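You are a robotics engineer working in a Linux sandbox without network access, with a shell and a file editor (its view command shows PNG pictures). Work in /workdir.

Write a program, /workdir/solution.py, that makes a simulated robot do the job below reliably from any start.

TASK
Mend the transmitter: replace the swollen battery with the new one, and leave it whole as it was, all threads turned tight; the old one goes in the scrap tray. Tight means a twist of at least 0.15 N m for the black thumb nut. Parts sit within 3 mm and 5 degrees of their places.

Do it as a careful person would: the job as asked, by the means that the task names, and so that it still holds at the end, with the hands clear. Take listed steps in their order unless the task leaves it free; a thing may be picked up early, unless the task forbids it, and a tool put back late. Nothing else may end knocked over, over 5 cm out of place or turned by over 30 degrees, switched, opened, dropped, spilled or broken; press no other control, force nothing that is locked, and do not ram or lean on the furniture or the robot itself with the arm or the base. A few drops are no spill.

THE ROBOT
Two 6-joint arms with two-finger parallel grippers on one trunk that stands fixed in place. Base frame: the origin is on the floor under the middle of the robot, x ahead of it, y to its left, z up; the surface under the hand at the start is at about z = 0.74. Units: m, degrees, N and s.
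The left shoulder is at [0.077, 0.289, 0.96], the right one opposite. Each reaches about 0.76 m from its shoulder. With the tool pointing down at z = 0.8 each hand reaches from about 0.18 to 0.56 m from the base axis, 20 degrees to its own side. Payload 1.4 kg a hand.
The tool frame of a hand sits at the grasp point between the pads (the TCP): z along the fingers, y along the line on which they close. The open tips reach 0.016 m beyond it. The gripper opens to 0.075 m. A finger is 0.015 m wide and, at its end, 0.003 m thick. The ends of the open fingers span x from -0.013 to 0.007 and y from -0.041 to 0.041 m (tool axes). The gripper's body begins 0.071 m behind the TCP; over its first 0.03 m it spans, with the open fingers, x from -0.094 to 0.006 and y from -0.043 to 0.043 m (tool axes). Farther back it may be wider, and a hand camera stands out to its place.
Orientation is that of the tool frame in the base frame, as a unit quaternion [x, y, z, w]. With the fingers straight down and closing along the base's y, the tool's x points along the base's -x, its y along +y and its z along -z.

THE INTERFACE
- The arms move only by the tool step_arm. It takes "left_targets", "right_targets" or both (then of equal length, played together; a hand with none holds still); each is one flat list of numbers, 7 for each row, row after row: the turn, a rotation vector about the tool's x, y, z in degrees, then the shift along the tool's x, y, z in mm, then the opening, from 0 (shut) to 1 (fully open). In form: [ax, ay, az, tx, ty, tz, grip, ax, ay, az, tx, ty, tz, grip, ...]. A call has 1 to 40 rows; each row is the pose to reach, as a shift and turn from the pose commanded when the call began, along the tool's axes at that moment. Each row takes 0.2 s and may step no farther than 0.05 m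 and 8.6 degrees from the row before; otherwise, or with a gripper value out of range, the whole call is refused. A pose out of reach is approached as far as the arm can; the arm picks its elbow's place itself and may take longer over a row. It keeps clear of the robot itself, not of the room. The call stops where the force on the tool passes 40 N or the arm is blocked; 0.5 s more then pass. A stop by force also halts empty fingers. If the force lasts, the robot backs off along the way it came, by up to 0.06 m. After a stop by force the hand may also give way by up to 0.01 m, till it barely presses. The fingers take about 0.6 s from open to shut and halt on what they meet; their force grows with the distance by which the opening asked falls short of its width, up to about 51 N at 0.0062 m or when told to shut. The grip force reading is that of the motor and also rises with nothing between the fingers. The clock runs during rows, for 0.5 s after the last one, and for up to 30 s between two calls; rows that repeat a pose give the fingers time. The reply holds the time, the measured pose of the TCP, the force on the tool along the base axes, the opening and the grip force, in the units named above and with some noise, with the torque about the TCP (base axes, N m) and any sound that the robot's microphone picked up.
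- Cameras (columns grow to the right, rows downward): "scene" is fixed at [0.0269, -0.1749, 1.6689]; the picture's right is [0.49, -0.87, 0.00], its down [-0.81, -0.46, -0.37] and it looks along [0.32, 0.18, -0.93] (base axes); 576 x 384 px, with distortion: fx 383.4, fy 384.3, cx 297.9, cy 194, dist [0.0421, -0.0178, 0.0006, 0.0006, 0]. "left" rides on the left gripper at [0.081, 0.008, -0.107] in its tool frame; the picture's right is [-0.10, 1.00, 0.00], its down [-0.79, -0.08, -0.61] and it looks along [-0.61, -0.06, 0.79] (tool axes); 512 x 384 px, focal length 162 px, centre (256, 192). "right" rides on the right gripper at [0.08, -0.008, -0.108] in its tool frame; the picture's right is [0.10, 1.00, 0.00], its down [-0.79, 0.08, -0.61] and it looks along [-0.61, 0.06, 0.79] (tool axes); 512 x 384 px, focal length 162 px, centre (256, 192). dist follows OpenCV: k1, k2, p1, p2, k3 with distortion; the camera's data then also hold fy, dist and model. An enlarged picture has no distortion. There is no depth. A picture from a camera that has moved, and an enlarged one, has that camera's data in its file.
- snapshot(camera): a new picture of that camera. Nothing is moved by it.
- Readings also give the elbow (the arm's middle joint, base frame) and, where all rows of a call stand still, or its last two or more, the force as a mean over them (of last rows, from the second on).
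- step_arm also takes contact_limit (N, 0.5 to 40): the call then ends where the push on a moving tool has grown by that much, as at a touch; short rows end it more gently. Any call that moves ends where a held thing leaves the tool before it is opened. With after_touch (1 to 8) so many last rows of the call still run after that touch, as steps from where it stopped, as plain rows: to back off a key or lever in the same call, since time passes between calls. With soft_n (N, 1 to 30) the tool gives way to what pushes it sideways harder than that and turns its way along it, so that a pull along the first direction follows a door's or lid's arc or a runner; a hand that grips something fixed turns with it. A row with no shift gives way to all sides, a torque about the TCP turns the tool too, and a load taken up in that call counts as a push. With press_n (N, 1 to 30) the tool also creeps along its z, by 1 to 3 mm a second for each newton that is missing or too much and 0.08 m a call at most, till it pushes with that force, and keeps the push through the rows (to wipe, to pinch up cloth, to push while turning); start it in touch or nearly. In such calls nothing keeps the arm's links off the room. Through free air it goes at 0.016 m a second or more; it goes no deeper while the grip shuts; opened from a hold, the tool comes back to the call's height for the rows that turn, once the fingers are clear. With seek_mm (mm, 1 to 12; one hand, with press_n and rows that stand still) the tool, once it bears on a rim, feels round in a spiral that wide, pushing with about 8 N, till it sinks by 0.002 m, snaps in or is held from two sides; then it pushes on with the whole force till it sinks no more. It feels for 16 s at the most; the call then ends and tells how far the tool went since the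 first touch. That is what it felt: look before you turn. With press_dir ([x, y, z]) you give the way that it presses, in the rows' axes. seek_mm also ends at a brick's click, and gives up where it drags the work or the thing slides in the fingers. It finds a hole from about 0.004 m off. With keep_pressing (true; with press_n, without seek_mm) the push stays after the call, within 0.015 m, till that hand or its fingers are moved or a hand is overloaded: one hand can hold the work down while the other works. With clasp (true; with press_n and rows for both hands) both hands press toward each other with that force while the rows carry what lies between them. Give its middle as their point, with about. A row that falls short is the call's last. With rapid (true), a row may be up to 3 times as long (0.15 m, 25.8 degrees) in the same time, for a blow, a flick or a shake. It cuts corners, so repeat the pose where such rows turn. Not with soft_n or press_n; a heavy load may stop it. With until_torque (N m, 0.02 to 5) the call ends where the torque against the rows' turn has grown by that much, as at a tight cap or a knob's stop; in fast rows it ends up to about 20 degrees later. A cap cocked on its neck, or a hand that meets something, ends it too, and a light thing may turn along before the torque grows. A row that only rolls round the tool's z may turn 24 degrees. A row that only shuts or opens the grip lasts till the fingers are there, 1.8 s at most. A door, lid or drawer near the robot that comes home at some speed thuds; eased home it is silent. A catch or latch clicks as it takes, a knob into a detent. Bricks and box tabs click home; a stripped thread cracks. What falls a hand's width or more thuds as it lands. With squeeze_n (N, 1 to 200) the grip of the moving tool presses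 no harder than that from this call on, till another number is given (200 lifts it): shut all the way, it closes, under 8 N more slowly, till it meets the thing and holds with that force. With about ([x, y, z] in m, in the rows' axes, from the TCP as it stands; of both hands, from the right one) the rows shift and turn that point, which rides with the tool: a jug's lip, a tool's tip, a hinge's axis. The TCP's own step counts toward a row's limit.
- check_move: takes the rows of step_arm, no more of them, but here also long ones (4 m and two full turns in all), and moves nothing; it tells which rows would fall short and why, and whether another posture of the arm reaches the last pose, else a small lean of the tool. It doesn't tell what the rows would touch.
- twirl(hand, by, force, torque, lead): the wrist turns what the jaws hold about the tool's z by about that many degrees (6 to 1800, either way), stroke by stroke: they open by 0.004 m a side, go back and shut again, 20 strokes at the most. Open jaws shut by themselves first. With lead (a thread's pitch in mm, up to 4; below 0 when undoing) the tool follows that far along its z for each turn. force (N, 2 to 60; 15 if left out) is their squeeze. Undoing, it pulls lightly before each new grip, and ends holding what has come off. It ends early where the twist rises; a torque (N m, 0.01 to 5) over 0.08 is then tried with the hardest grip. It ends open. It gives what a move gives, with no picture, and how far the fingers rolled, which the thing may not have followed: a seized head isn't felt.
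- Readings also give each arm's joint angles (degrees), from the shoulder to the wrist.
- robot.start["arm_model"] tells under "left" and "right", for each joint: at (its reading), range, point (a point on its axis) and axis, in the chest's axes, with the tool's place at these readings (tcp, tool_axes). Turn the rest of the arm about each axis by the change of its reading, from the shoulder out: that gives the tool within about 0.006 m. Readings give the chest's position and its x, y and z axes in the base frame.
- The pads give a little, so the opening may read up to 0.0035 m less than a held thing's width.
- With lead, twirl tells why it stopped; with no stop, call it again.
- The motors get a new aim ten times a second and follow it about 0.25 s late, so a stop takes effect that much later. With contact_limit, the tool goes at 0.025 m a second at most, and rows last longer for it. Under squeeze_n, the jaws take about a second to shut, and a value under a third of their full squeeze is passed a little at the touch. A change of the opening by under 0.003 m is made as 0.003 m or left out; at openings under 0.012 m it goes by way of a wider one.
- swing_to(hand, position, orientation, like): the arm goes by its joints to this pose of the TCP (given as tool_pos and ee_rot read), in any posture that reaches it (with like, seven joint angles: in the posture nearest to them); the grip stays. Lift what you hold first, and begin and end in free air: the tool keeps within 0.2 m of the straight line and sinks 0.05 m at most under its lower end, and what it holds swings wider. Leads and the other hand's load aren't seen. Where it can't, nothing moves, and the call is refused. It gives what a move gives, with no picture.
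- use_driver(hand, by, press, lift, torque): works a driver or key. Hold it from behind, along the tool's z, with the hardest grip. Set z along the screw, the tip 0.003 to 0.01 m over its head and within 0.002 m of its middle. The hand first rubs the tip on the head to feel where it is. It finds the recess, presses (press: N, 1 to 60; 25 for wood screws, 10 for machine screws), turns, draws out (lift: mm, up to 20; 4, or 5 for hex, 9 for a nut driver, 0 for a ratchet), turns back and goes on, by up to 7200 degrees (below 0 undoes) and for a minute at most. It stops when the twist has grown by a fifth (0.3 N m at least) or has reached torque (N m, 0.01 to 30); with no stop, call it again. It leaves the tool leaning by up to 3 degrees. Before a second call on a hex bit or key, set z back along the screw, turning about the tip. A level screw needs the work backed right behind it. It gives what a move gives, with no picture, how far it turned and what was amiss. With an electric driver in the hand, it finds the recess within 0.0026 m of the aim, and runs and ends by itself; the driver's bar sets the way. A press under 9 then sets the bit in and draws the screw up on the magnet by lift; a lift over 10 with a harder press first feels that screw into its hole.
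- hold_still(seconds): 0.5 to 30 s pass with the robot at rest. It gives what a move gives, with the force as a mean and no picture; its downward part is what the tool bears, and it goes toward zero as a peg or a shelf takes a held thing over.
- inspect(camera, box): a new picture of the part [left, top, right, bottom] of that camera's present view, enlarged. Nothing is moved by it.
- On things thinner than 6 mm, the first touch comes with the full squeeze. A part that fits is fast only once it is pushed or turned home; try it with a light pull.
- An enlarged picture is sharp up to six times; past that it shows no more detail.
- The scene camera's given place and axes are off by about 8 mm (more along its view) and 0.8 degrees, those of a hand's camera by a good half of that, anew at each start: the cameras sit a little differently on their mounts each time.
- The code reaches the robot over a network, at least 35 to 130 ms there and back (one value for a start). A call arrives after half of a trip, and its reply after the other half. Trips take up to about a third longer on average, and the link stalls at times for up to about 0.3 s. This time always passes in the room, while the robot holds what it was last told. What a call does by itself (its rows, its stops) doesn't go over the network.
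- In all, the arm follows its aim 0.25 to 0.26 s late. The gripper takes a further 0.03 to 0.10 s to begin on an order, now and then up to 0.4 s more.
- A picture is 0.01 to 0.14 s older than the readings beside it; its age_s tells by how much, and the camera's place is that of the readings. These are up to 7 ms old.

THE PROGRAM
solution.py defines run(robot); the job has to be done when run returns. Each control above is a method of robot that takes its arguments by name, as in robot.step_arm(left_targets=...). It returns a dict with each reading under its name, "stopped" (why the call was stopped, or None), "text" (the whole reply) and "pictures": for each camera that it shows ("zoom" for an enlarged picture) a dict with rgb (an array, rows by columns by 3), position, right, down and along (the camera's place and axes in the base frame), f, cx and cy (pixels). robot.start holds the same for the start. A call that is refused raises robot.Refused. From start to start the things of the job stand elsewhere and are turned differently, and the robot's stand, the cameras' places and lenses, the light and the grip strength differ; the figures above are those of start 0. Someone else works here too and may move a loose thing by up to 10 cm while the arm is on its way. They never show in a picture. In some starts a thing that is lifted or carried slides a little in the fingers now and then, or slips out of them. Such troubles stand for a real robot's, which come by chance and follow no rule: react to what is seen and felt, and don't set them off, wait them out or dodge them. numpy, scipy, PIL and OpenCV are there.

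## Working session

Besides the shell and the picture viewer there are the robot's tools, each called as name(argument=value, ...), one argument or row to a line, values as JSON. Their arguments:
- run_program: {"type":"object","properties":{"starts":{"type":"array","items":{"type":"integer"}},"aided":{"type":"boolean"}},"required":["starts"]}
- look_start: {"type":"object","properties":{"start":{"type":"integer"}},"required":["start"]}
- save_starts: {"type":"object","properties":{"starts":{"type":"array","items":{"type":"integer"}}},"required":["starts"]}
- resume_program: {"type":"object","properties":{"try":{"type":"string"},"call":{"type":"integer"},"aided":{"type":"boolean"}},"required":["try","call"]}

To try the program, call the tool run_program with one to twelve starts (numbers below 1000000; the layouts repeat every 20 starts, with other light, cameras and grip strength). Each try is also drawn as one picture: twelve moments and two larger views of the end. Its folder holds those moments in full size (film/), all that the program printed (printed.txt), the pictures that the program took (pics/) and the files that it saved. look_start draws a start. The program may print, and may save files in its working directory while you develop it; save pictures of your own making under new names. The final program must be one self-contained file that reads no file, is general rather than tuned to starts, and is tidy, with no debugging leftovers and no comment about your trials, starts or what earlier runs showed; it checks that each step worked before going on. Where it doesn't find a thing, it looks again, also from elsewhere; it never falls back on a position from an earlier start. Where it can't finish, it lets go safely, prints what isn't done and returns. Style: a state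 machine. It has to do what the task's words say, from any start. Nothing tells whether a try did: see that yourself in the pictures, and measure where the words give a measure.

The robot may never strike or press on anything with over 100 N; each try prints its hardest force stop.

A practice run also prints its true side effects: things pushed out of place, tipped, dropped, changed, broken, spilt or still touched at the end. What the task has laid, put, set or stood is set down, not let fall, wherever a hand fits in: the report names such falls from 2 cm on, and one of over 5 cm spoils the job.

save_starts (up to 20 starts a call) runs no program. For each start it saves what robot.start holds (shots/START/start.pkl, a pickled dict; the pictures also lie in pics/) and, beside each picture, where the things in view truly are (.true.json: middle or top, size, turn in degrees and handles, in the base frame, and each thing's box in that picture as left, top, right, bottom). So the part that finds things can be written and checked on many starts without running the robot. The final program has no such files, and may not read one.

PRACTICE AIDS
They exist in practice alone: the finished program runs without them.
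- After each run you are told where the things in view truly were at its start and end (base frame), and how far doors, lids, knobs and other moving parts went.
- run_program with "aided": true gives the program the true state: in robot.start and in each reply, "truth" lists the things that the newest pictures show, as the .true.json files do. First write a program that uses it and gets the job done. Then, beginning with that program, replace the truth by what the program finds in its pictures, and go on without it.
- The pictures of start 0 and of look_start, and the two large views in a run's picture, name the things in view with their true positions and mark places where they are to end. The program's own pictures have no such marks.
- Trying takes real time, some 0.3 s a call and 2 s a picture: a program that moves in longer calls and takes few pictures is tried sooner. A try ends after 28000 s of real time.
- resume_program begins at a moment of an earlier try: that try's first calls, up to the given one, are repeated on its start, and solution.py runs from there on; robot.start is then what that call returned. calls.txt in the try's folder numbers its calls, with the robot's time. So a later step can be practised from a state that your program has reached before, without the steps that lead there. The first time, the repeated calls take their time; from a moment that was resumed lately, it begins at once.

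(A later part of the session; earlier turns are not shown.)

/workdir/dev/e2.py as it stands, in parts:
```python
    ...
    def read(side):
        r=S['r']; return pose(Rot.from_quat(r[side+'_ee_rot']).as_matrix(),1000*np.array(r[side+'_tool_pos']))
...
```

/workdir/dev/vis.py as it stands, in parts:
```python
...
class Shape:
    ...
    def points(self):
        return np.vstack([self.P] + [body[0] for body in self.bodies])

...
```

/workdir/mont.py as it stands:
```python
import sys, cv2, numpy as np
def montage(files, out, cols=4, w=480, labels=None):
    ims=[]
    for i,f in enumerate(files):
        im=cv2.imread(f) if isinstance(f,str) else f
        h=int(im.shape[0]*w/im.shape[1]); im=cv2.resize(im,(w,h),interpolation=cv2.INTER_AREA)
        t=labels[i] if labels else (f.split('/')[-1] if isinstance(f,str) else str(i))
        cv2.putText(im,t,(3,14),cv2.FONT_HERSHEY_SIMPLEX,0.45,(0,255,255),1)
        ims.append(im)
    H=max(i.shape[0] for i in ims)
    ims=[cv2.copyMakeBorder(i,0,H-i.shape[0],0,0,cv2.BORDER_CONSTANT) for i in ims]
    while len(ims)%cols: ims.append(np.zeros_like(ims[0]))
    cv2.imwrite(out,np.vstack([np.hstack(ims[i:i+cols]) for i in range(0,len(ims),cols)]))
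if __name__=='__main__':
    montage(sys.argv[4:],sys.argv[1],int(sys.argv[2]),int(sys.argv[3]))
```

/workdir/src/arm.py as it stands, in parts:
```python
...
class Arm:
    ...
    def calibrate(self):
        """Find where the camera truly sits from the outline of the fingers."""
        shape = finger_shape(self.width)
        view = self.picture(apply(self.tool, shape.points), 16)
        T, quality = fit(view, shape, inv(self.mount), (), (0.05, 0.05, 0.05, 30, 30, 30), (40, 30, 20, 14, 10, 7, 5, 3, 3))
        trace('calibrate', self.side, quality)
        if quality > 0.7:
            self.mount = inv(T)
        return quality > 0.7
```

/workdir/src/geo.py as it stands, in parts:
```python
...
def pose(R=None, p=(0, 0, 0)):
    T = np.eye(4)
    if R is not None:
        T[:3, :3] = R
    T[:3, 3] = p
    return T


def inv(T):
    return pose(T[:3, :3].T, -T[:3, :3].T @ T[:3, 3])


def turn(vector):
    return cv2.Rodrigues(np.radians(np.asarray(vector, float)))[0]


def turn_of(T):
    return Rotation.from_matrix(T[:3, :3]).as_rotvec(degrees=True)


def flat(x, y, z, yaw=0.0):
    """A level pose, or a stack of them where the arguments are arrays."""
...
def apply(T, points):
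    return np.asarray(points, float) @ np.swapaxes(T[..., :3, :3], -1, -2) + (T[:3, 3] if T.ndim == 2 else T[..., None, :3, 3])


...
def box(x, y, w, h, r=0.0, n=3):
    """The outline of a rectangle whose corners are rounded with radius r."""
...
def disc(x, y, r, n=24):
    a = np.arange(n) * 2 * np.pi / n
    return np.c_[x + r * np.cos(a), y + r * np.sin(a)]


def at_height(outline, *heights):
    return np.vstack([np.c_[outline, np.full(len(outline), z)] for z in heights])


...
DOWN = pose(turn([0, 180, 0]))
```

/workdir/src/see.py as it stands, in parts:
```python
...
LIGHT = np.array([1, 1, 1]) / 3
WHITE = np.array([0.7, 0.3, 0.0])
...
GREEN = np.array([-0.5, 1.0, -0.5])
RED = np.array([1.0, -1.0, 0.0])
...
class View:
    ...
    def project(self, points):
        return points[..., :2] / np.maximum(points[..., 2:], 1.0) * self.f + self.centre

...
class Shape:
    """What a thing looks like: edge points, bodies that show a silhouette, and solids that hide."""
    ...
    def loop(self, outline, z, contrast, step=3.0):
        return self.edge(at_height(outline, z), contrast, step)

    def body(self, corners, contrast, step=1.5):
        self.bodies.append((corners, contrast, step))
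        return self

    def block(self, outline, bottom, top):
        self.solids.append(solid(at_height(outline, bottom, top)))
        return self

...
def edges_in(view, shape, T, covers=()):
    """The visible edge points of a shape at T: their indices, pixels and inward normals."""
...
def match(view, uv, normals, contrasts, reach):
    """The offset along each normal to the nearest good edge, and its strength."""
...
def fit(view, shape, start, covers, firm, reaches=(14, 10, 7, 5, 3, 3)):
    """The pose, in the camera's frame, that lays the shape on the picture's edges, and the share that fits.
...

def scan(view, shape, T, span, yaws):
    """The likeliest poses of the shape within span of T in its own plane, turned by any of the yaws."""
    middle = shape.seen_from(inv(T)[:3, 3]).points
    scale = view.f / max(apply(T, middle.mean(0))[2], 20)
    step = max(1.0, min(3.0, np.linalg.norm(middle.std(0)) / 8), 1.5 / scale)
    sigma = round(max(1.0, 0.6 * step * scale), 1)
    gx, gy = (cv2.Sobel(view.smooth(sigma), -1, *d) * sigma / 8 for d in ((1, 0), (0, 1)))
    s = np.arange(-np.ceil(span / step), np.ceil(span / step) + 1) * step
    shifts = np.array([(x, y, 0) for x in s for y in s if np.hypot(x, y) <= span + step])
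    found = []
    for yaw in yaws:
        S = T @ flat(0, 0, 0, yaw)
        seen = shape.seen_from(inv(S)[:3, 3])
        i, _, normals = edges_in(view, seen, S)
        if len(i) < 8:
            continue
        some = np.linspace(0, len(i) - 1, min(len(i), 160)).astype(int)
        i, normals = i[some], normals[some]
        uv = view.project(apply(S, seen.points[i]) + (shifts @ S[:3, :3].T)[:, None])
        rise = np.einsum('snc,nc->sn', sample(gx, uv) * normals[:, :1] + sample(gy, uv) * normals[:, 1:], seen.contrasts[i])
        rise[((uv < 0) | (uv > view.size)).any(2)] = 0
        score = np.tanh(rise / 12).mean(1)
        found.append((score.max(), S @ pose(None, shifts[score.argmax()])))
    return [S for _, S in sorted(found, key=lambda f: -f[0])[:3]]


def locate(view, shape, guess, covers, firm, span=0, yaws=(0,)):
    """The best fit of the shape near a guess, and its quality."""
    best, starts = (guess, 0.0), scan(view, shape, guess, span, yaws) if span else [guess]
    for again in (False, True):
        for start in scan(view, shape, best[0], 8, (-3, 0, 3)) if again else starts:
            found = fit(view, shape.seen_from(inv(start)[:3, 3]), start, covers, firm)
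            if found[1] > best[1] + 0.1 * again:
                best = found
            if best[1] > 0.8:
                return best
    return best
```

```bash
cd /workdir && cat dev/parts.py dev/ex.py dev/e8.py dev/e9.py dev/lay.py; sed -n 1,200p dev/vis.py | head -150
```

```text
from vis import *
STICKS = [(-58, 16), (58, 16)]
STUDS = [(-62, -40), (62, -40)]

def plate_shape():
    s = Shape().loop(box(0, 0, 190, 130, 23.8, 4), 39, WHITE, 4)
    s.loop(box(0, 27.9, 47.8, 33.8), 39, -LIGHT).loop(box(0, -32, 43.2, 18.3), 39, -np.array([0, 0.3, 0.7]))
    for x in range(-18, 19, 6):
        s.loop(box(x, -55, 1.85, 7.9), 39, -LIGHT, 4)
    for x, y in STICKS:
        s.loop(disc(x, y, 21.9), 39, -LIGHT)
    return s.block(box(0, -2.5, 15, 14), 39, 57)

def housing_shape():
    s = Shape().loop(box(0, 0, 190, 130, 23.4, 4), 34, WHITE, 4).loop(box(0, 0, 183.5, 123.6, 20.3, 4), 34, -LIGHT, 4)
    for x, y in STICKS:
        s.body(box(x, y, 36, 36, 3, 2), 6.6, 26.8, -LIGHT, 3)
    for x, y, w, h in ((0, 63.5, 150, 2.5), (0, -63.5, 150, 2.5), (93.5, 0, 2.5, 90), (-93.5, 0, 2.5, 90)):
        s.block(box(x, y, w, h), 0, 33.5)
    return s

def board_shape():
    s = Shape().loop(box(0, 0, 56.1, 117, 3, 2), 27.7, GREEN).loop(box(0, 28, 40.25, 26.3), 42, LIGHT, 2)
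    return s.block(box(0, 28, 45, 31), 28, 41.5).block(box(0, -32, 40, 16), 30, 44)
class X:
    def __init__(s,robot):
        s.robot=robot; s.a=a=Arm(robot,'left'); print(a.calibrate())
        P={t['name']:t for t in robot.start['truth']}['white face plate']; s.S=flat(P['centre'][0]*1000,P['centre'][1]*1000,740,P['yaw'])
    def look(s,span=0,shape=None):
        a=s.a; plate=shape or plate_shape()
        v=a.picture(apply(s.S,plate.points),10); T=inv(a.eye)@s.S; cov=[(hand_solids(a.width),inv(a.mount))]
        T,q=locate(v,plate,T,cov,span,(-5,0,5))
        if q<0.6: print('BAD LOOK',q); return
        a.level(T); W=a.eye@T; new=flat(*W[:3,3],yaw_of(W)); print('look',round(q,2),(inv(s.S)@new)[:3,3],round(yaw_of(new),2),'lift',round(a.lift,1),'lean',turn_of(a.lean)); s.S=new
    def at(s,x,y,z,yaw=90,tilt=0,roll=0): return s.S@flat(x,y,z,yaw)@pose(turn([0,-tilt,0]))@DOWN@pose(turn([0,0,roll]))
    def park(s,x,y,z,w,yaw=0):
        a=s.a; T=flat(x,y,740+z,yaw)@DOWN
        a.move(up(T,70)); a.move(up(T,8)); a.move(up(T,-3)); tell(a,'park'); a.jaws(w); a.move(up(T,25)); a.picture(apply(T,[[-25,-25,0],[25,25,20]])); a.move(up(T,100))
    def near(s,r=30): return s.a.picture(apply(s.a.tool,box3(r)))
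def box3(r): return [[x,y,z] for x in(-r,r) for y in (-r,r) for z in (-r/2,r)]
def up(T,h): return pose(None,(0,0,h))@T
def run2(robot):
    s=X(robot); a=s.a; a.grip=38
    a.move(s.at(0,20,130)); s.look(25)
    for n,(x,y) in enumerate(STICKS):
        def hold(z,tilt=0): return s.at(x,y,z+2,90,tilt)@pose(None,(5,0,2))
        a.move(hold(100)); s.look(10); a.move(hold(57)); s.look(); a.settle(hold(55.5)); tell(a,'at knob')
        a.jaws(0,squeeze_n=25)
        for t in (7,12,18):
            a.move(hold(55.5,t),push=(0,0,-1)); tell(a,f'pry {t}')
            if 'pop' in a.reply['text']: break
        a.move(hold(62,t/2)); tell(a,'lift'); a.move(hold(80,t/2)); tell(a,'lift'); s.near(); truth(robot,['knob'])
        a.move(hold(100)); s.park(330+50*n,370,17,38)
    for n,(x,y) in enumerate(STUDS):
        a.move(s.at(x,y,100)); s.look(10); a.move(s.at(x,y,58)); s.look()
        d=apply(s.S,[x,y,0])-a.chain.points[0]; mid=np.degrees(np.arctan2(d[1],d[0]))-yaw_of(s.S)
        for k in range(14):
            z=58+0.47*k
            now=mid+wrap(yaw_of(a.tool)+180-yaw_of(s.S)-mid); a.grip=36
            a.follow([s.at(x,y,z,w) for w in np.r_[now,np.linspace(now,mid-108,11)[1:]]],rapid=True)
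            if k%4==0: s.look(); a.settle(s.at(x,y,z,mid-108),1.2)
            a.jaws(0); g=a.tool
            a.follow([s.at(x,y,z+h,w) for w,h in zip(np.linspace(mid-108,mid+108,12)[1:],[0]*10+[4])],rapid=True); rise=a.tool[2,3]-g[2,3]; print(k,'rise',round(rise,1),a.force)
            if rise>2.5:
                a.move(up(a.tool,6)); tell(a,'pull more')
                if a.tool[2,3]-g[2,3]>7: break
            a.jaws(36)
        a.move(up(a.tool,15)); s.near(40); truth(robot,['nut','housing']); a.move(s.at(x,y,100,mid+50)); a.move(s.at(x,y,100,mid)); s.park(330+50*n,425,18,38)
    checkpoint(robot,'nuts_off',s)
    a.move(s.at(0,-2.5,110)); s.look(10)
    a.move(s.at(-62,-40,62)); s.near(); a.move(s.at(-58,16,75)); s.near()
    a.grip=30; a.move(s.at(0,-2.5,80)); a.move(s.at(0,-2.5,58)); s.look(); a.settle(s.at(0,-2.5,58)); tell(a,'at lug')
    a.jaws(0,squeeze_n=200); tell(a,'lug')
    for z in (63,70,80,110):
        a.move(s.at(0,-2.5,z)); tell(a,'lift'); a.picture(apply(s.S,at_height(box(0,0,200,140),39+z-58))); truth(robot,['plate','housing','board','pad'])
    T=flat(400,560,740+58-34,0)@DOWN
    a.move(up(T,110)); a.move(up(T,30)); a.move(up(T,8)); tell(a,'down'); a.move(up(T,0)); tell(a,'down'); a.move(up(T,-5)); tell(a,'down'); a.jaws(30); a.move(up(T,50)); a.picture(); truth(robot,['plate']); a.move(up(T,120))
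    checkpoint(robot,'plate_off',s)
    a.grip=75
    for x,y,z,yaw,tilt in ((0,20,130,90,0),(0,10,80,90,0),(0,0,90,150,0),(0,0,90,30,0),(0,-20,80,90,20)):
        a.move(s.at(x,y,z,yaw,tilt)); a.picture(apply(s.S,at_height(box(0,0,200,140),30))); LOG[-1]['S']=s.S
    truth(robot,['plate','housing','board','pad','battery'])
    checkpoint(robot,'seen',s)
def run2(robot):
    s=restore(robot); a=s.a; H=housing_shape()
    a.grip=58; a.move(s.at(0,28,90)); s.look(10,H); a.move(s.at(0,28,62)); s.look(0,H); a.settle(s.at(0,28,62)); a.move(s.at(0,28,46)); a.settle(s.at(0,28,46)); s.look(0,H); tell(a,'at screen')
    a.jaws(0,squeeze_n=30); tell(a,'screen')
    for z in (50,58,75,110):
        a.move(s.at(0,28,z)); tell(a,'lift'); a.picture(apply(s.S,at_height(box(0,0,200,140),34))); LOG[-1]['S']=s.S; truth(robot,['housing','board','pad','battery'])
    T=flat(505,390,740+20,0)@DOWN
    a.move(up(T,110)); a.move(up(T,30)); a.move(up(T,8)); tell(a,'down'); a.move(up(T,0)); tell(a,'down'); a.move(up(T,-5)); tell(a,'down'); a.jaws(58); a.move(up(T,50)); a.picture(); truth(robot,['board','pad']); a.move(up(T,120))
    checkpoint(robot,'board_off',s)
    a.grip=75
    for x,y,z,yaw,tilt in ((0,20,130,90,0),(0,10,70,90,0),(0,0,80,170,0),(0,0,80,0,0),(0,-20,80,90,20),(0,60,90,90,-15)):
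        a.move(s.at(x,y,z,yaw,tilt)); s.look(8,H); LOG[-1]['S']=s.S;  a.picture(apply(s.S,at_height(box(0,0,60,110),15))); LOG[-1]['S']=s.S
    truth(robot,['plate','housing','board','pad','battery'])
    print(robot.truth)
    checkpoint(robot,'seen',s)
import json,glob,numpy as np,cv2,sys
from vis import *
def things(k):
    out={}
    for f in sorted(glob.glob(f'/workdir/shots/{k}/pics/*.true.json')):
        d=json.load(open(f)); d=d if isinstance(d,list) else d.get('things',d)
        for t in d: out.setdefault(t['name'],t)
    return out
if __name__=='__main__':
    W,H=300,270; im=np.full((4*H,5*W,3),255,np.uint8); s=0.25
    for k in range(20):
        ox,oy=(k%5)*W+W//2,(k//5)*H+H-10
        px=lambda P:np.c_[ox-np.atleast_2d(P)[:,1]*s,oy-np.atleast_2d(P)[:,0]*s].round().astype(np.int32)
        T=things(k)
        for y in (300,-300): cv2.polylines(im,[px(disc(60,y,485,60))[np.r_[50:60,0:11]]],False,(200,200,200)); cv2.circle(im,tuple(px([60,y])[0]),8,(0,0,0),-1)
        for n,c in (('white face plate',(0,0,0)),('new battery',(0,160,0)),('scrap tray',(0,0,255)),('leaflet',(255,0,255))):
            if n not in T: print(k,'no',n); continue
            t=T[n]; F=flat(t['centre'][0]*1000,t['centre'][1]*1000,0,t['yaw'])
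            cv2.polylines(im,[px(apply(F,at_height(box(0,0,t['size'][0]*1000,t['size'][1]*1000),0)))],True,c)
            if n[0]=='w':
                for x in (-40,40): cv2.polylines(im,[px(apply(F,[[x,65,0],[x,140,0]]))],False,c)
        cv2.putText(im,str(k),(ox-W//2+5,oy-H+30),0,0.6,(0,0,0),1); cv2.rectangle(im,(ox-W//2,oy-H+10),(ox+W//2,oy+10),(0,0,0))
    cv2.imwrite('/workdir/lay.png',im)
from base import *
from scipy.spatial import ConvexHull

class View:
    def __init__(self, pic):
        self.rgb = pic['rgb']
        self.f = np.array([pic['f'], pic.get('fy', pic['f'])])
        self.c = np.array([pic['cx'], pic['cy']]) - 0.5
        R = Rot.from_matrix(np.array([pic['right'], pic['down'], pic['along']]).T).as_matrix()
        self.told = pose(R, 1000 * np.array(pic['position']))
        self.size = np.array(self.rgb.shape[1::-1])
        self.blurs = {}

    def smooth(self, sigma):
        if sigma not in self.blurs:
            self.blurs[sigma] = cv2.GaussianBlur(self.rgb.astype(np.float32), (0, 0), sigma)
        return self.blurs[sigma]

    def project(self, P):
        return P[..., :2] / np.maximum(P[..., 2:], 1.0) * self.f + self.c

    def rays(self, uv):
        d = (np.asarray(uv, float) - self.c) / self.f
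        return np.concatenate([d, np.ones_like(d[..., :1])], -1)

def sample(image, uv):
    uv = uv.astype(np.float32)
    return cv2.remap(image, uv[..., 0], uv[..., 1], cv2.INTER_LINEAR, borderMode=cv2.BORDER_REPLICATE)

def box(x, y, w, h, r=0.0, n=5):
    if not r:
        return np.array([[-w, -h], [w, -h], [w, h], [-w, h]]) / 2 + (x, y)
    out = []
    for k, (sx, sy) in enumerate([(1, 1), (-1, 1), (-1, -1), (1, -1)]):
        a = np.radians(90 * k + np.linspace(0, 90, n + 1))
        out += list(np.c_[x + sx * (w / 2 - r) + r * np.cos(a), y + sy * (h / 2 - r) + r * np.sin(a)])
    return np.array(out)

def disc(x, y, r, n=24):
    a = np.arange(n) * 2 * np.pi / n
    return np.c_[x + r * np.cos(a), y + r * np.sin(a)]

def at_height(outline, z):
    return np.c_[outline, np.full(len(outline), z)]

def solid(points):
    return np.unique(ConvexHull(points).equations.round(4), axis=0)

def prism(outline, z0, z1):
    return solid(np.vstack([at_height(outline, z0), at_height(outline, z1)]))

def hidden(planes, eye, P):
    """Whether the convex solid lies between the eye and each point."""
    start, slope = P @ planes[:, :3].T + planes[:, 3] + 0.15, (eye - P) @ planes[:, :3].T
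    with np.errstate(divide='ignore', invalid='ignore'):
        t = -start / slope
    enter = np.where(slope < 0, t, 0.0).max(1).clip(0)
    leave = np.where(slope > 0, t, 1.0).min(1).clip(None, 1)
    return enter < leave

COUNTS={}
class Shape:
    def __init__(self):
        self.P, self.T, self.W = np.zeros((3, 0, 3))
        self.solids, self.bodies = [], []
        self.tag=[]

    def edge(self, line, contrast, step=3.0, closed=True, tag=''):
        ends = np.roll(line, -1, 0)
        for j,(a, b) in enumerate(zip(line, ends) if closed else zip(line[:-1], ends)):
            length = np.linalg.norm(b - a)
            n = COUNTS.setdefault((tag,j),max(1, int(round(length / step)))) if tag else max(1, int(round(length / step)))
            self.P = np.vstack([self.P, a + (b - a) * (np.arange(n)[:, None] + 0.5) / n])
            self.T = np.vstack([self.T, np.tile((b - a) / length, (n, 1))])
            self.W = np.vstack([self.W, np.tile(contrast, (n, 1))])
            self.tag+=[tag]*n
        return self

    def loop(self, outline, z, contrast, step=3.0, tag=''):
        return self.edge(at_height(outline, z), contrast, step, tag=tag)

    def body(self, outline, z0, z1, contrast, step=1.5):
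        self.bodies.append((np.vstack([at_height(outline, z0), at_height(outline, z1)]), contrast, step))
        return self

    def seen_from(self, eye):
        """The shape with the silhouettes of its bodies added as edges."""
        seen = Shape()
        seen.P, seen.T, seen.W, seen.solids = self.P, self.T, self.W, self.solids
        for points, contrast, step in self.bodies:
            ahead = points.mean(0) - eye
            right = np.cross(ahead, [0.01, 0.02, 1.0])
            rays = (points - eye) @ np.array([right, np.cross(right, ahead), ahead]).T
            seen.edge(points[ConvexHull(rays[:, :2] / rays[:, 2:]).vertices], contrast, step)
        return seen

    @property
    def points(self):
        return np.vstack([self.P] + [body[0] for body in self.bodies])

    def block(self, outline, z0, z1):
        self.solids.append(prism(outline, z0, z1))
        return self

LIGHT = np.array([1, 1, 1]) / 3.0
WHITE = np.array([0.7, 0.3, 0.0])
BLUE = np.array([-0.5, -0.5, 1.0])
ORANGE = np.array([1.0, 0.0, -1.0])
GREEN = np.array([-0.5, 1.0, -0.5])

def outline_in(view, shape, T, covers=()):
    """Visible edge points: their indices, pixels and inward normals."""
    P = apply(T, shape.P)
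    uv = view.project(P)
    ok = (P[:, 2] > 20) & (uv > 3).all(1) & (uv < view.size - 4).all(1)
    for solids, S in [(shape.solids, T)] + list(covers):
        back = inv(S)
        for planes in solids:
            i = np.flatnonzero(ok)
            ok[i] = ~hidden(planes, back[:3, 3], apply(back, P[i]))
    along = view.project(P + 0.1 * shape.T @ T[:3, :3].T) - uv
    normal = np.c_[along[:, 1], -along[:, 0]] / (np.linalg.norm(along, axis=1)[:, None] + 1e-9)
    i = np.flatnonzero(ok)
    return i, uv[i], normal[i]

def match(view, uv, normal, W, reach):
    """Offset along each normal to the nearest good edge, and its strength."""
    step = 0.5 if reach <= 8 else 1.0
    s = np.arange(-reach - 2 * step, reach + 2.01 * step, step)
    colours = sample(view.smooth(0.7 if reach <= 8 else 1.2), uv[:, None] + s[None, :, None] * normal[:, None])
    level = np.einsum('nsc,nc->ns', colours, W)
    rise = (level[:, 2:] - level[:, :-2]) / (2 * step)
    a, b, c = rise[:, :-2], rise[:, 1:-1], rise[:, 2:]
    s = s[2:-2]
    merit = np.where((b >= a) & (b > c) & (b > 0), np.sqrt(b.clip(0)) * np.exp(-0.5 * (s / (0.7 * reach)) ** 2), 0)
    k = merit.argmax(1); n = np.arange(len(k))
    a, b, c = a[n, k], b[n, k], c[n, k]
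    offset = s[k] + step * 0.5 * (a - c) / np.minimum(a - 2 * b + c, -1e-6)
    return offset.clip(-reach, reach), np.where(merit[n, k] > 0, b, 0)

def fit(view, shape, T, covers=(), reaches=(14, 10, 7, 5, 3, 3), prior=None):
    T = T.copy()
    for reach in reaches:
        i, uv, normal = outline_in(view, shape, T, covers)
        if len(i) < 8:
            return T, 0.0
        offset, strength = match(view, uv, normal, shape.W[i], reach)
        found = uv + offset[:, None] * normal
        trust = (strength / 5).clip(0, 1) ** 2
        for _ in range(5):
```

```bash
cd /workdir && ls runs runs/013_start8 runs/013_start8/film shots/0 shots/0/pics; cat shots/0/pics/*scene.true.json | python3 -c "
import json,sys
d=json.load(sys.stdin)
for t in (d if isinstance(d,list) else d.get('things',d)): print(t)
"
```

```text
runs:
002_start0
003_start0
004_start0
004_start8
005_start0
005_start1
005_start2
005_start3
005_start4
005_start5
006_start13
006_start8
007_start8
008_start8
009_start8
010_start8
011_start8
012_start13
012_start28
012_start33
012_start8
013_start8

runs/013_start8:
calls.txt
ck_0262_board_off.pkl
ck_0280_seen.pkl
film
film.png
log.pkl
pics
printed.txt
solution.py

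runs/013_start8/film:
00_0s.png
01_23s.png
02_39s.png
03_63s.png
04_86s.png
05_105s.png
06_130s.png
07_154s.png
08_196s.png
09_246s.png
10_289s.png
11_352s.png

shots/0:
pics
start.pkl

shots/0/pics:
000_left.json
000_left.png
000_left.true.json
000_right.json
000_right.png
000_right.true.json
000_scene.json
000_scene.png
000_scene.true.json
{'name': 'transmitter housing', 'centre': [0.392, 0.073, 0.766], 'size': [0.194, 0.205, 0.052], 'yaw': -52.0, 'tilt': 0, 'foot_top_z': [0.74, 0.792], 'box': [237, 127, 315, 205]}
{'name': 'screen board', 'centre': [0.362, 0.05, 0.774], 'size': [0.056, 0.117, 0.016], 'yaw': -52.0, 'tilt': 0, 'foot_top_z': [0.765, 0.782], 'box': [264, 155, 285, 169]}
{'name': 'orange key pad', 'centre': [0.337, 0.03, 0.776], 'size': [0.046, 0.024, 0.017], 'yaw': -52.0, 'tilt': 0, 'foot_top_z': [0.767, 0.784], 'box': [268, 179, 286, 188]}
{'name': 'white face plate', 'centre': [0.362, 0.05, 0.785], 'size': [0.19, 0.13, 0.023], 'yaw': -52.0, 'tilt': 0, 'foot_top_z': [0.774, 0.797], 'box': [237, 146, 316, 201]}
{'name': 'new battery', 'centre': [0.463, -0.201, 0.749], 'size': [0.036, 0.07, 0.018], 'yaw': 60.0, 'tilt': 0, 'foot_top_z': [0.74, 0.758], 'box': [366, 185, 386, 203]}
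{'name': 'black thumb nut', 'centre': [0.293, 0.074, 0.786], 'size': [0.023, 0.023, 0.014], 'yaw': -52.0, 'tilt': 0, 'foot_top_z': [0.779, 0.793], 'box': [249, 183, 258, 194]}
{'name': 'black thumb nut', 'centre': [0.369, -0.024, 0.786], 'size': [0.023, 0.023, 0.014], 'yaw': -52.0, 'tilt': 0, 'foot_top_z': [0.779, 0.793], 'box': [298, 177, 307, 187]}
{'name': 'blue stick knob', 'centre': [0.339, 0.105, 0.79], 'size': [0.025, 0.025, 0.018], 'yaw': -52.0, 'tilt': 0, 'foot_top_z': [0.781, 0.799], 'box': [247, 162, 257, 174]}
{'name': 'blue stick knob', 'centre': [0.411, 0.014, 0.79], 'size': [0.025, 0.025, 0.018], 'yaw': -52.0, 'tilt': 0, 'foot_top_z': [0.781, 0.799], 'box': [293, 156, 303, 167]}
{'name': 'scrap', 'top': [0.285, -0.22, 0.744], 'size': [0.124, 0.104], 'yaw': -90.0}
{'name': 'scrap tray', 'centre': [0.285, -0.22, 0.754], 'size': [0.13, 0.11, 0.028], 'yaw': -90.0, 'tilt': 0, 'foot_top_z': [0.74, 0.768], 'box': [323, 220, 390, 285]}
{'name': 'leaflet', 'centre': [0.682, 0.009, 0.873], 'size': [0.42, 0.193, 0.265], 'yaw': -95.0, 'tilt': 0, 'foot_top_z': [0.74, 1.005], 'box': [269, -5, 456, 149]}
```

View /workdir/lay.png

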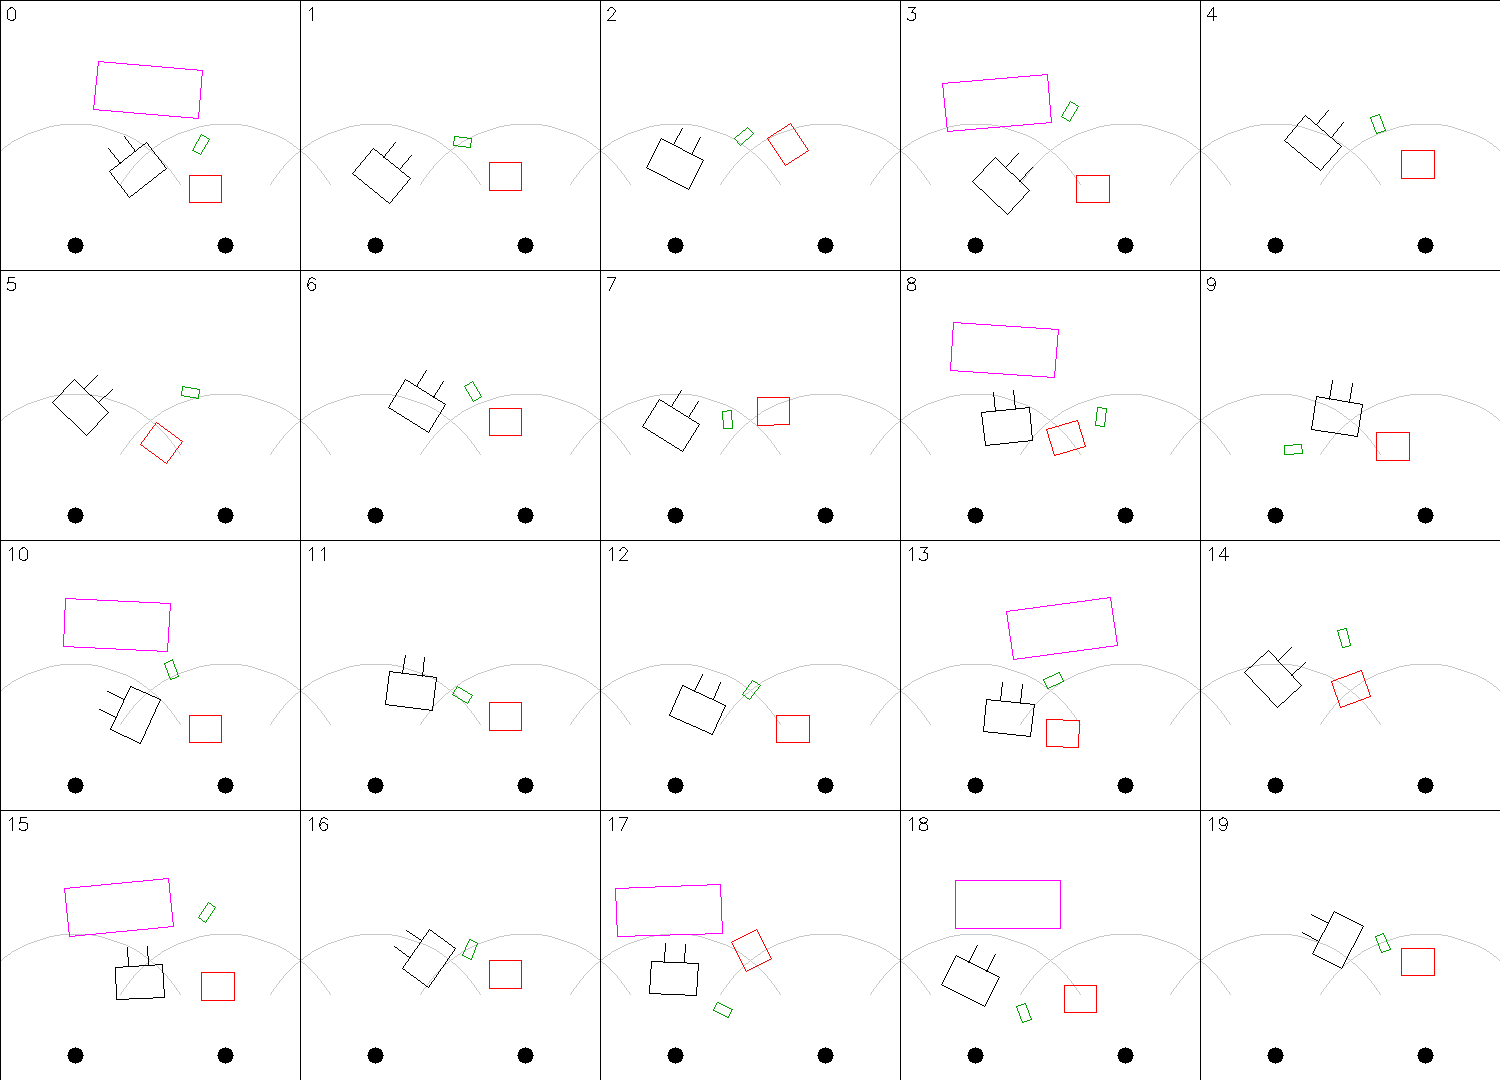

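View /workdir/start0/pics/000_scene.png

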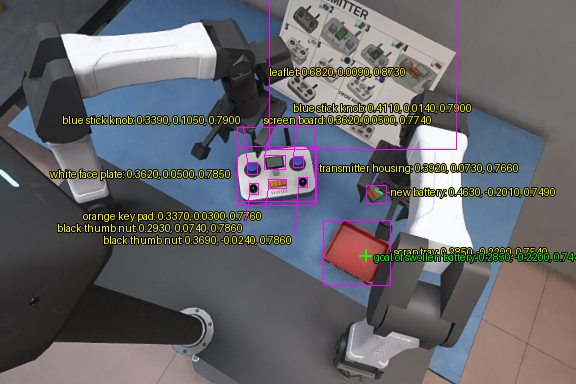

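```bash
cd /workdir && ls runs/013_start8/pics | head -50; ls runs/012_start8/pics | wc -l; python3 mont.py m.png 4 370 $(ls runs/013_start8/pics/*.png | sed -n '1,20p')
```

```text
266_zoom.json
266_zoom.png
268_zoom.json
268_zoom.png
270_zoom.json
270_zoom.png
282_zoom.json
282_zoom.png
286_zoom.json
286_zoom.png
288_zoom.json
288_zoom.png
290_zoom.json
290_zoom.png
292_zoom.json
292_zoom.png
300_left.json
300_left.png
303_zoom.json
303_zoom.png
304_zoom.json
304_zoom.png
306_zoom.json
306_zoom.png
307_zoom.json
307_zoom.png
310_zoom.json
310_zoom.png
311_zoom.json
311_zoom.png
313_zoom.json
313_zoom.png
314_zoom.json
314_zoom.png
316_zoom.json
316_zoom.png
317_zoom.json
317_zoom.png
319_zoom.json
319_zoom.png
320_zoom.json
320_zoom.png
82
```

View /workdir/m.png

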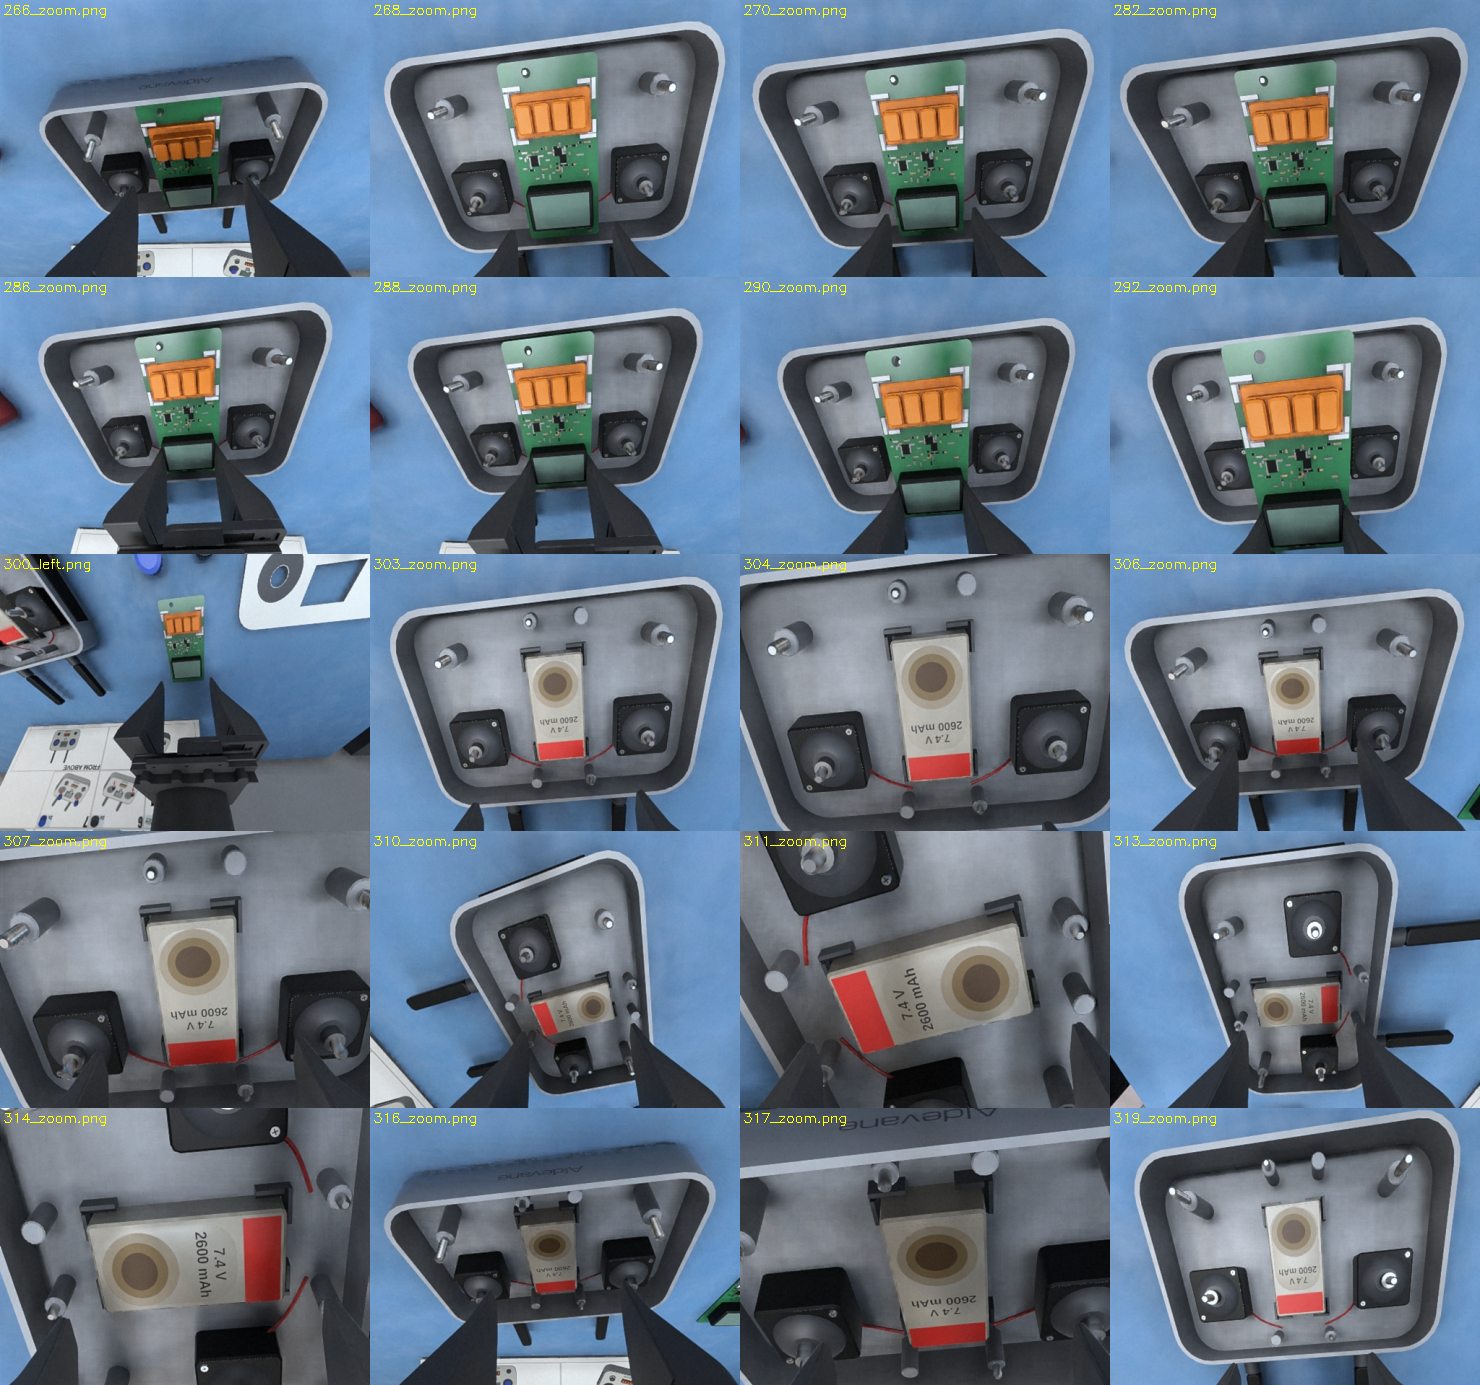

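```bash
cd /workdir && python3 mont.py m.png 5 300 $(ls runs/012_start8/pics/*.png | sed -n '3,7p;10,12p;15,16p;19,20p;24,36p')
```

```text
(no output)
```

View /workdir/m.png

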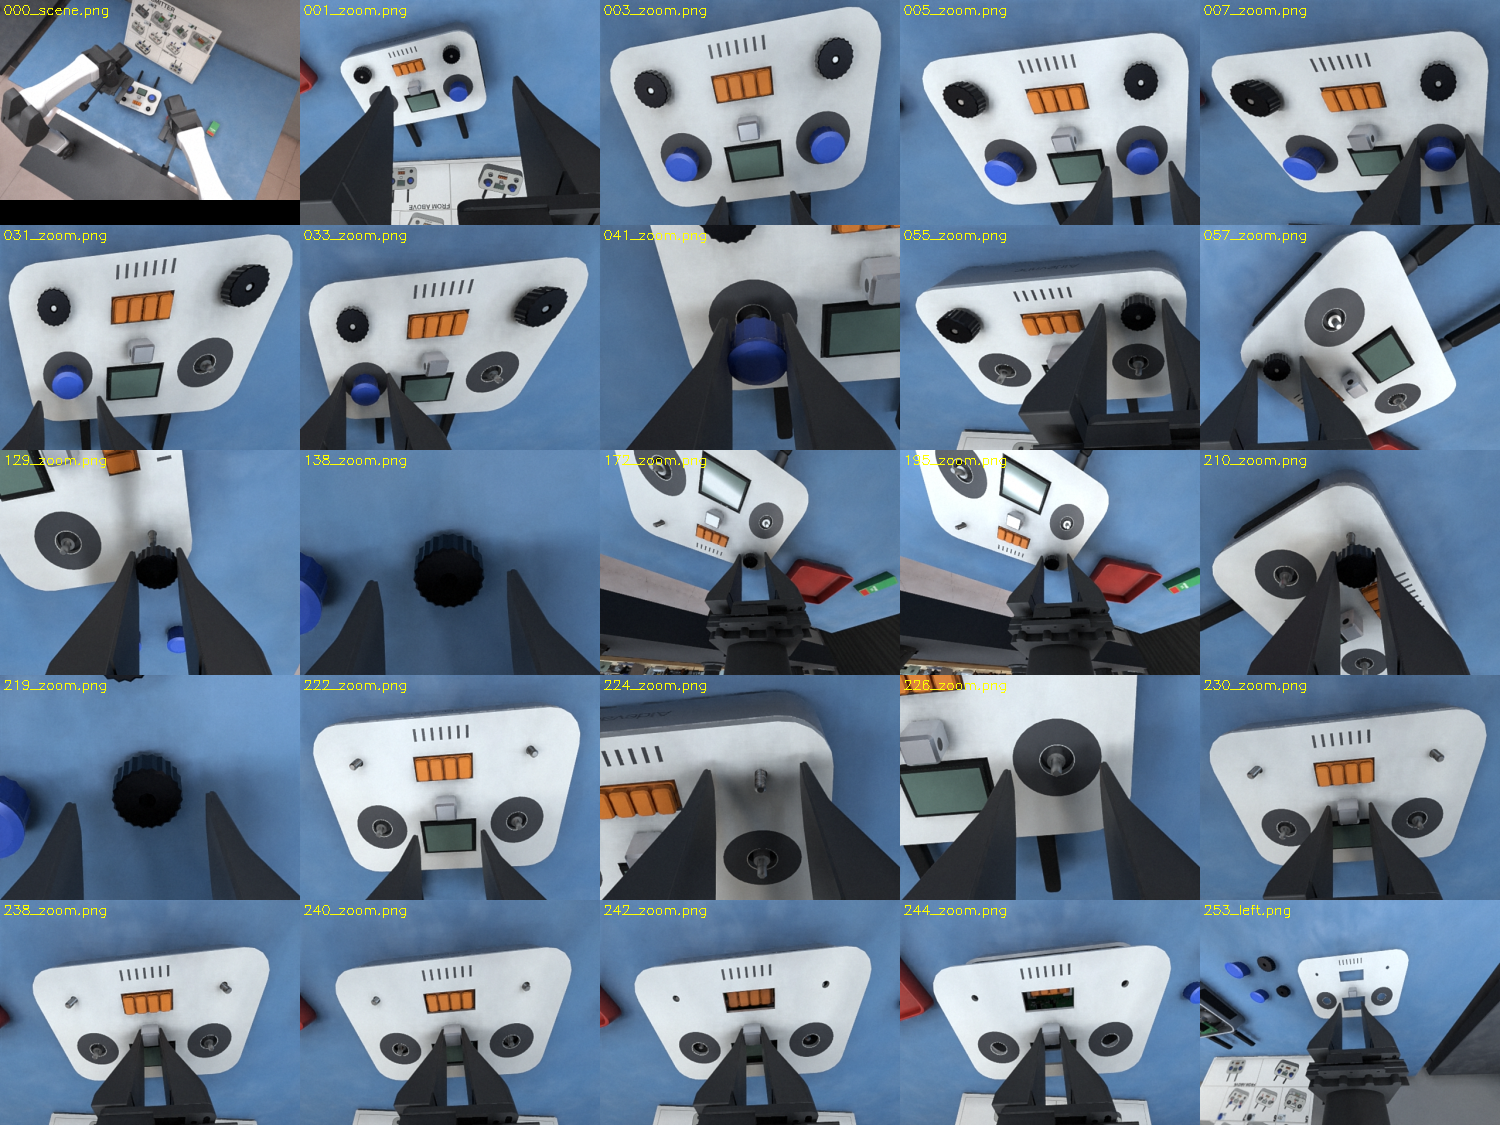

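```bash
cd /workdir && python3 - <<'E'
import re
s=open('src/see.py').read()
old=s[s.index('def fit('):s.index('def scan(')]
new='''def fit(view, shape, start, covers, doubt, reaches=(14, 10, 7, 5, 3, 3)):
    """The pose, in the camera's frame, that lays the shape on the picture's edges, and the share that fits.

    doubt tells how far the start may be off in each shift and turn, along the shape's axes."""
    T, firm = start, 1 / np.square(doubt)
    for reach in reaches:
        i, uv, normals = edges_in(view, shape, T, covers)
        if len(i) < 8:
            return T, 0.0
        offset, strength = match(view, uv, normals, shape.contrasts[i], reach)
        found, trust = uv + offset[:, None] * normals, (strength / 4).clip(0, 1) ** 2
        for _ in range(5):
            P = apply(T, shape.points[i])
            error = ((found - view.project(P)) * normals).sum(1)
            slope = np.c_[normals, -(normals * P[:, :2]).sum(1) / P[:, 2]] * view.f / P[:, 2:] @ T[:3, :3]
            J = np.c_[slope, np.radians(np.cross(shape.points[i], slope))]
            weight = trust * (P[:, 2] / view.f / (1 + (error / (0.25 * reach)) ** 2) / 0.6) ** 2
            back = inv(T) @ start
            d = np.linalg.solve(J.T @ (J * weight[:, None]) + np.diag(firm),
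                                J.T @ (weight * error) + firm * np.r_[back[:3, 3], turn_of(back)])
            T = T @ pose(turn(d[3:]), d[:3])
    return T, float(np.mean(trust * (np.abs(error) < np.maximum(1.3, 0.5 * view.f / P[:, 2]))))


'''
s=s.replace(old,new).replace('covers, firm, span','covers, doubt, span').replace('start, covers, firm)','start, covers, doubt)')
open('src/see.py','w').write(s)
s=open('src/arm.py').read()
s=s.replace('(0.05, 0.05, 0.05, 30, 30, 30)','(15, 15, 15, 0.6, 0.6, 0.6)')
open('src/arm.py','w').write(s)
E
cat > src/things.py <<'E'
from arm import *


# ---------------------------------------------------------------- the things

STICKS, STUDS = [(-58, 16), (58, 16)], [(-62, -40), (62, -40)]
RIM = box(0, 0, 190, 130, 23.6, 4)
LUG = box(0, -2.5, 15, 14)
ANY = 99.0


def grasp(x, y, z, yaw, tilt=0):
    """The tool's pose with the fingertips at a point. A positive tilt lowers the camera."""
    return flat(x, y, z, yaw) @ pose(turn([0, -tilt, 0])) @ DOWN @ pose(None, (0, 0, -TIPS))


def turned(profile):
    """The corners of a round body with these radii at these heights."""
    return np.vstack([at_height(disc(0, 0, radius), z) for radius, z in profile])


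def plate_shape():
    shape = Shape().loop(RIM, 5, WHITE, 4).loop(box(0, 27.9, 47.8, 33.8), 5, -LIGHT)
    shape.loop(box(0, -32, 43.2, 18.3), 5, -np.array([0, 0.3, 0.7]))
    for x in range(-18, 19, 6):
        shape.loop(box(x, -55, 1.85, 7.9), 5, -LIGHT, 4)
    for x, y in STICKS:
        shape.loop(disc(x, y, 21.9), 5, -LIGHT)
    return shape.block(LUG, 5, 23)


def housing_shape():
    shape = Shape().loop(RIM, 34, WHITE, 4).loop(box(0, 0, 183.5, 123.6, 20.3, 4), 34, -LIGHT, 4)
    for x, y in STICKS:
        shape.body(at_height(box(x, y, 36, 36, 3, 2), 6.6, 26.8), -LIGHT, 3)
    for x, y, w, h in ((0, 63.5, 150, 2.5), (0, -63.5, 150, 2.5), (93.5, 0, 2.5, 90), (-93.5, 0, 2.5, 90)):
        shape.block(box(x, y, w, h), 0, 33.5)
    return shape


def board_shape():
    shape = Shape().loop(box(0, 0, 56.1, 117, 3, 2), 1.7, GREEN).loop(box(0, 28, 40.25, 26.3), 16, LIGHT, 2)
    return shape.block(box(0, 28, 45, 31), 2, 15.5).block(box(0, -32, 40, 16), 4, 18)


def battery_shape():
    return Shape().loop(box(0, 26.8, 33.2, 12.8), 18, RED, 2)
E
cat > /tmp/t1.py <<'E'
import pickle,sys,numpy as np
for r in ('011_start8','012_start8','012_start28','013_start8'):
    L=pickle.load(open(f'/workdir/runs/{r}/log.pkl','rb'))['log']
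    print(r,len(L),L[0].keys())
    for i,l in enumerate(L):
        print(i,l['tool'][:3,3].round(),round(l['w'],1),round(l['pic']['f']),end=' | ')
    print()
E
python3 /tmp/t1.py; cat dev/t13.py | head -30
```

```text
011_start8 167 dict_keys(['kind', 'side', 'pic', 'read', 'tool', 'mount', 'w', 'q'])
0 [317. 236. 962.] 75.0 408 | import pickle
from arm import *
from parts import *
L=[e for e in pickle.load(open('../runs/012_start8/log.pkl','rb'))['log'] if e['kind']=='pic']
S=[e for e in L if 'S' in e][0]['S']
def fitted(e,shape,dz=0,S=S):
    v=View(e['pic']); T=inv(e['tool']@e['mount'])@S@pose(None,(0,0,dz)); T,q=locate(v,shape,T,[(hand_solids(e['w']),inv(e['mount']))],8); print(q,inv(T)[:3,3].round(1)); return v,T
v,T=fitted(L[30],plate_shape(),17); a=topdown(v,T,39,-72,-52,-50,-30,15)
v,T=fitted(L[25],plate_shape()); b=topdown(v,T,39,-72,-52,-48,-28,15)
v,T=fitted(L[26],plate_shape()); c=topdown(v,T,39,-68,-48,12,32,15)
M=[e for e in pickle.load(open('../runs/013_start8/log.pkl','rb'))['log'] if e['kind']=='pic']
def two(i):
    v,T=fitted(M[i],housing_shape(),0,M[i]['S']); return View(M[i+1]['pic']),T,v
e=M[6]; v=View(e['pic']); T,q=locate(v,board_shape(),inv(e['tool']@e['mount'])@e['S']@pose(None,(-0,-1,60)),[(hand_solids(e['w']),inv(e['mount']))],8); print(q)
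d=topdown(v,T,27.7,2,22,-63,-43,15)
v,T,w=two(17); e1=topdown(v,T,13,-30,30,-45,45,7)
v,T,w=two(13); e2=topdown(v,T,13,-30,30,-45,45,7)
v,T,w=two(15); e3=topdown(v,T,13,-30,21,-45,45,7)
top=np.hstack([a,b,c,d]); bot=np.hstack([e1,e2,e3]); W=min(top.shape[1],bot.shape[1])
cv2.imwrite('../m.png',np.vstack([top[:,:W],bot[:,:W]]))Traceback (most recent call last):
  File "/tmp/t1.py", line 6, in <module>
    print(i,l['tool'][:3,3].round(),round(l['w'],1),round(l['pic']['f']),end=' | ')
                                                          ~^^^^^^^
KeyError: 'pic'
```

```bash
cd /workdir && python3 mont.py m.png 4 375 $(for k in 1 2 3 4 5 6 7 9 10 12 13 14 15 17 18 19; do echo shots/$k/pics/000_scene.png; done); python3 - <<'E'
import json
for k in range(20):
    d=json.load(open(f'/workdir/shots/{k}/pics/000_scene.json'))
    print(k,d.get('position'),d.get('along'),d.get('f',d.get('fx')))
E
```

```text
0 [0.0269, -0.1749, 1.6689] [0.3198, 0.1802, -0.9302] 383.4
1 [0.2257, -0.0241, 1.7522] [0.0973, 0.1363, -0.9859] 415.7
2 [0.2522, 0.0075, 1.7527] [0.1737, 0.0864, -0.981] 523.4
3 [-0.2281, 0.798, 1.6654] [0.4527, -0.6235, -0.6374] 523.4
4 [0.292, -0.07, 1.7522] [0.1893, 0.1087, -0.9759] 469.4
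5 [0.1311, 0.0914, 2.1014] [0.214, 0.0087, -0.9768] 523.4
6 [0.248, -0.1332, 1.6946] [0.2666, 0.1925, -0.9444] 473.4
7 [0.1162, 0.6732, 1.6317] [0.3276, -0.5581, -0.7624] 523.4
8 [0.1841, -0.0351, 1.7412] [0.2388, 0.1324, -0.962] 407.3
9 [0.1324, -0.0541, 1.7621] [0.2647, 0.1025, -0.9589] 365.7
10 [0.0241, -0.0276, 2.1048] [0.2393, 0.0376, -0.9702] 523.4
11 [0.1081, 0.0524, 1.7175] [0.3302, -0.0598, -0.942] 500.6
12 [0.0458, 0.0522, 2.1149] [0.2445, 0.032, -0.9691] 523.4
13 [0.1659, 0.0952, 1.7519] [0.1657, -0.1452, -0.9754] 390.9
14 [0.2233, 0.0296, 1.7248] [0.2076, 0.2031, -0.9569] 431.6
15 [-0.0867, 0.8076, 1.6206] [0.391, -0.7018, -0.5955] 523.4
16 [0.2079, -0.0353, 1.7576] [0.2718, 0.0928, -0.9579] 523.4
17 [-0.1027, 0.6559, 1.4511] [0.5939, -0.4271, -0.6819] 523.4
18 [0.1093, 0.1265, 1.7438] [0.1962, 0.0364, -0.9799] 406.1
19 [0.1459, 0.0838, 1.7467] [0.3326, 0.013, -0.943] 473.6
```

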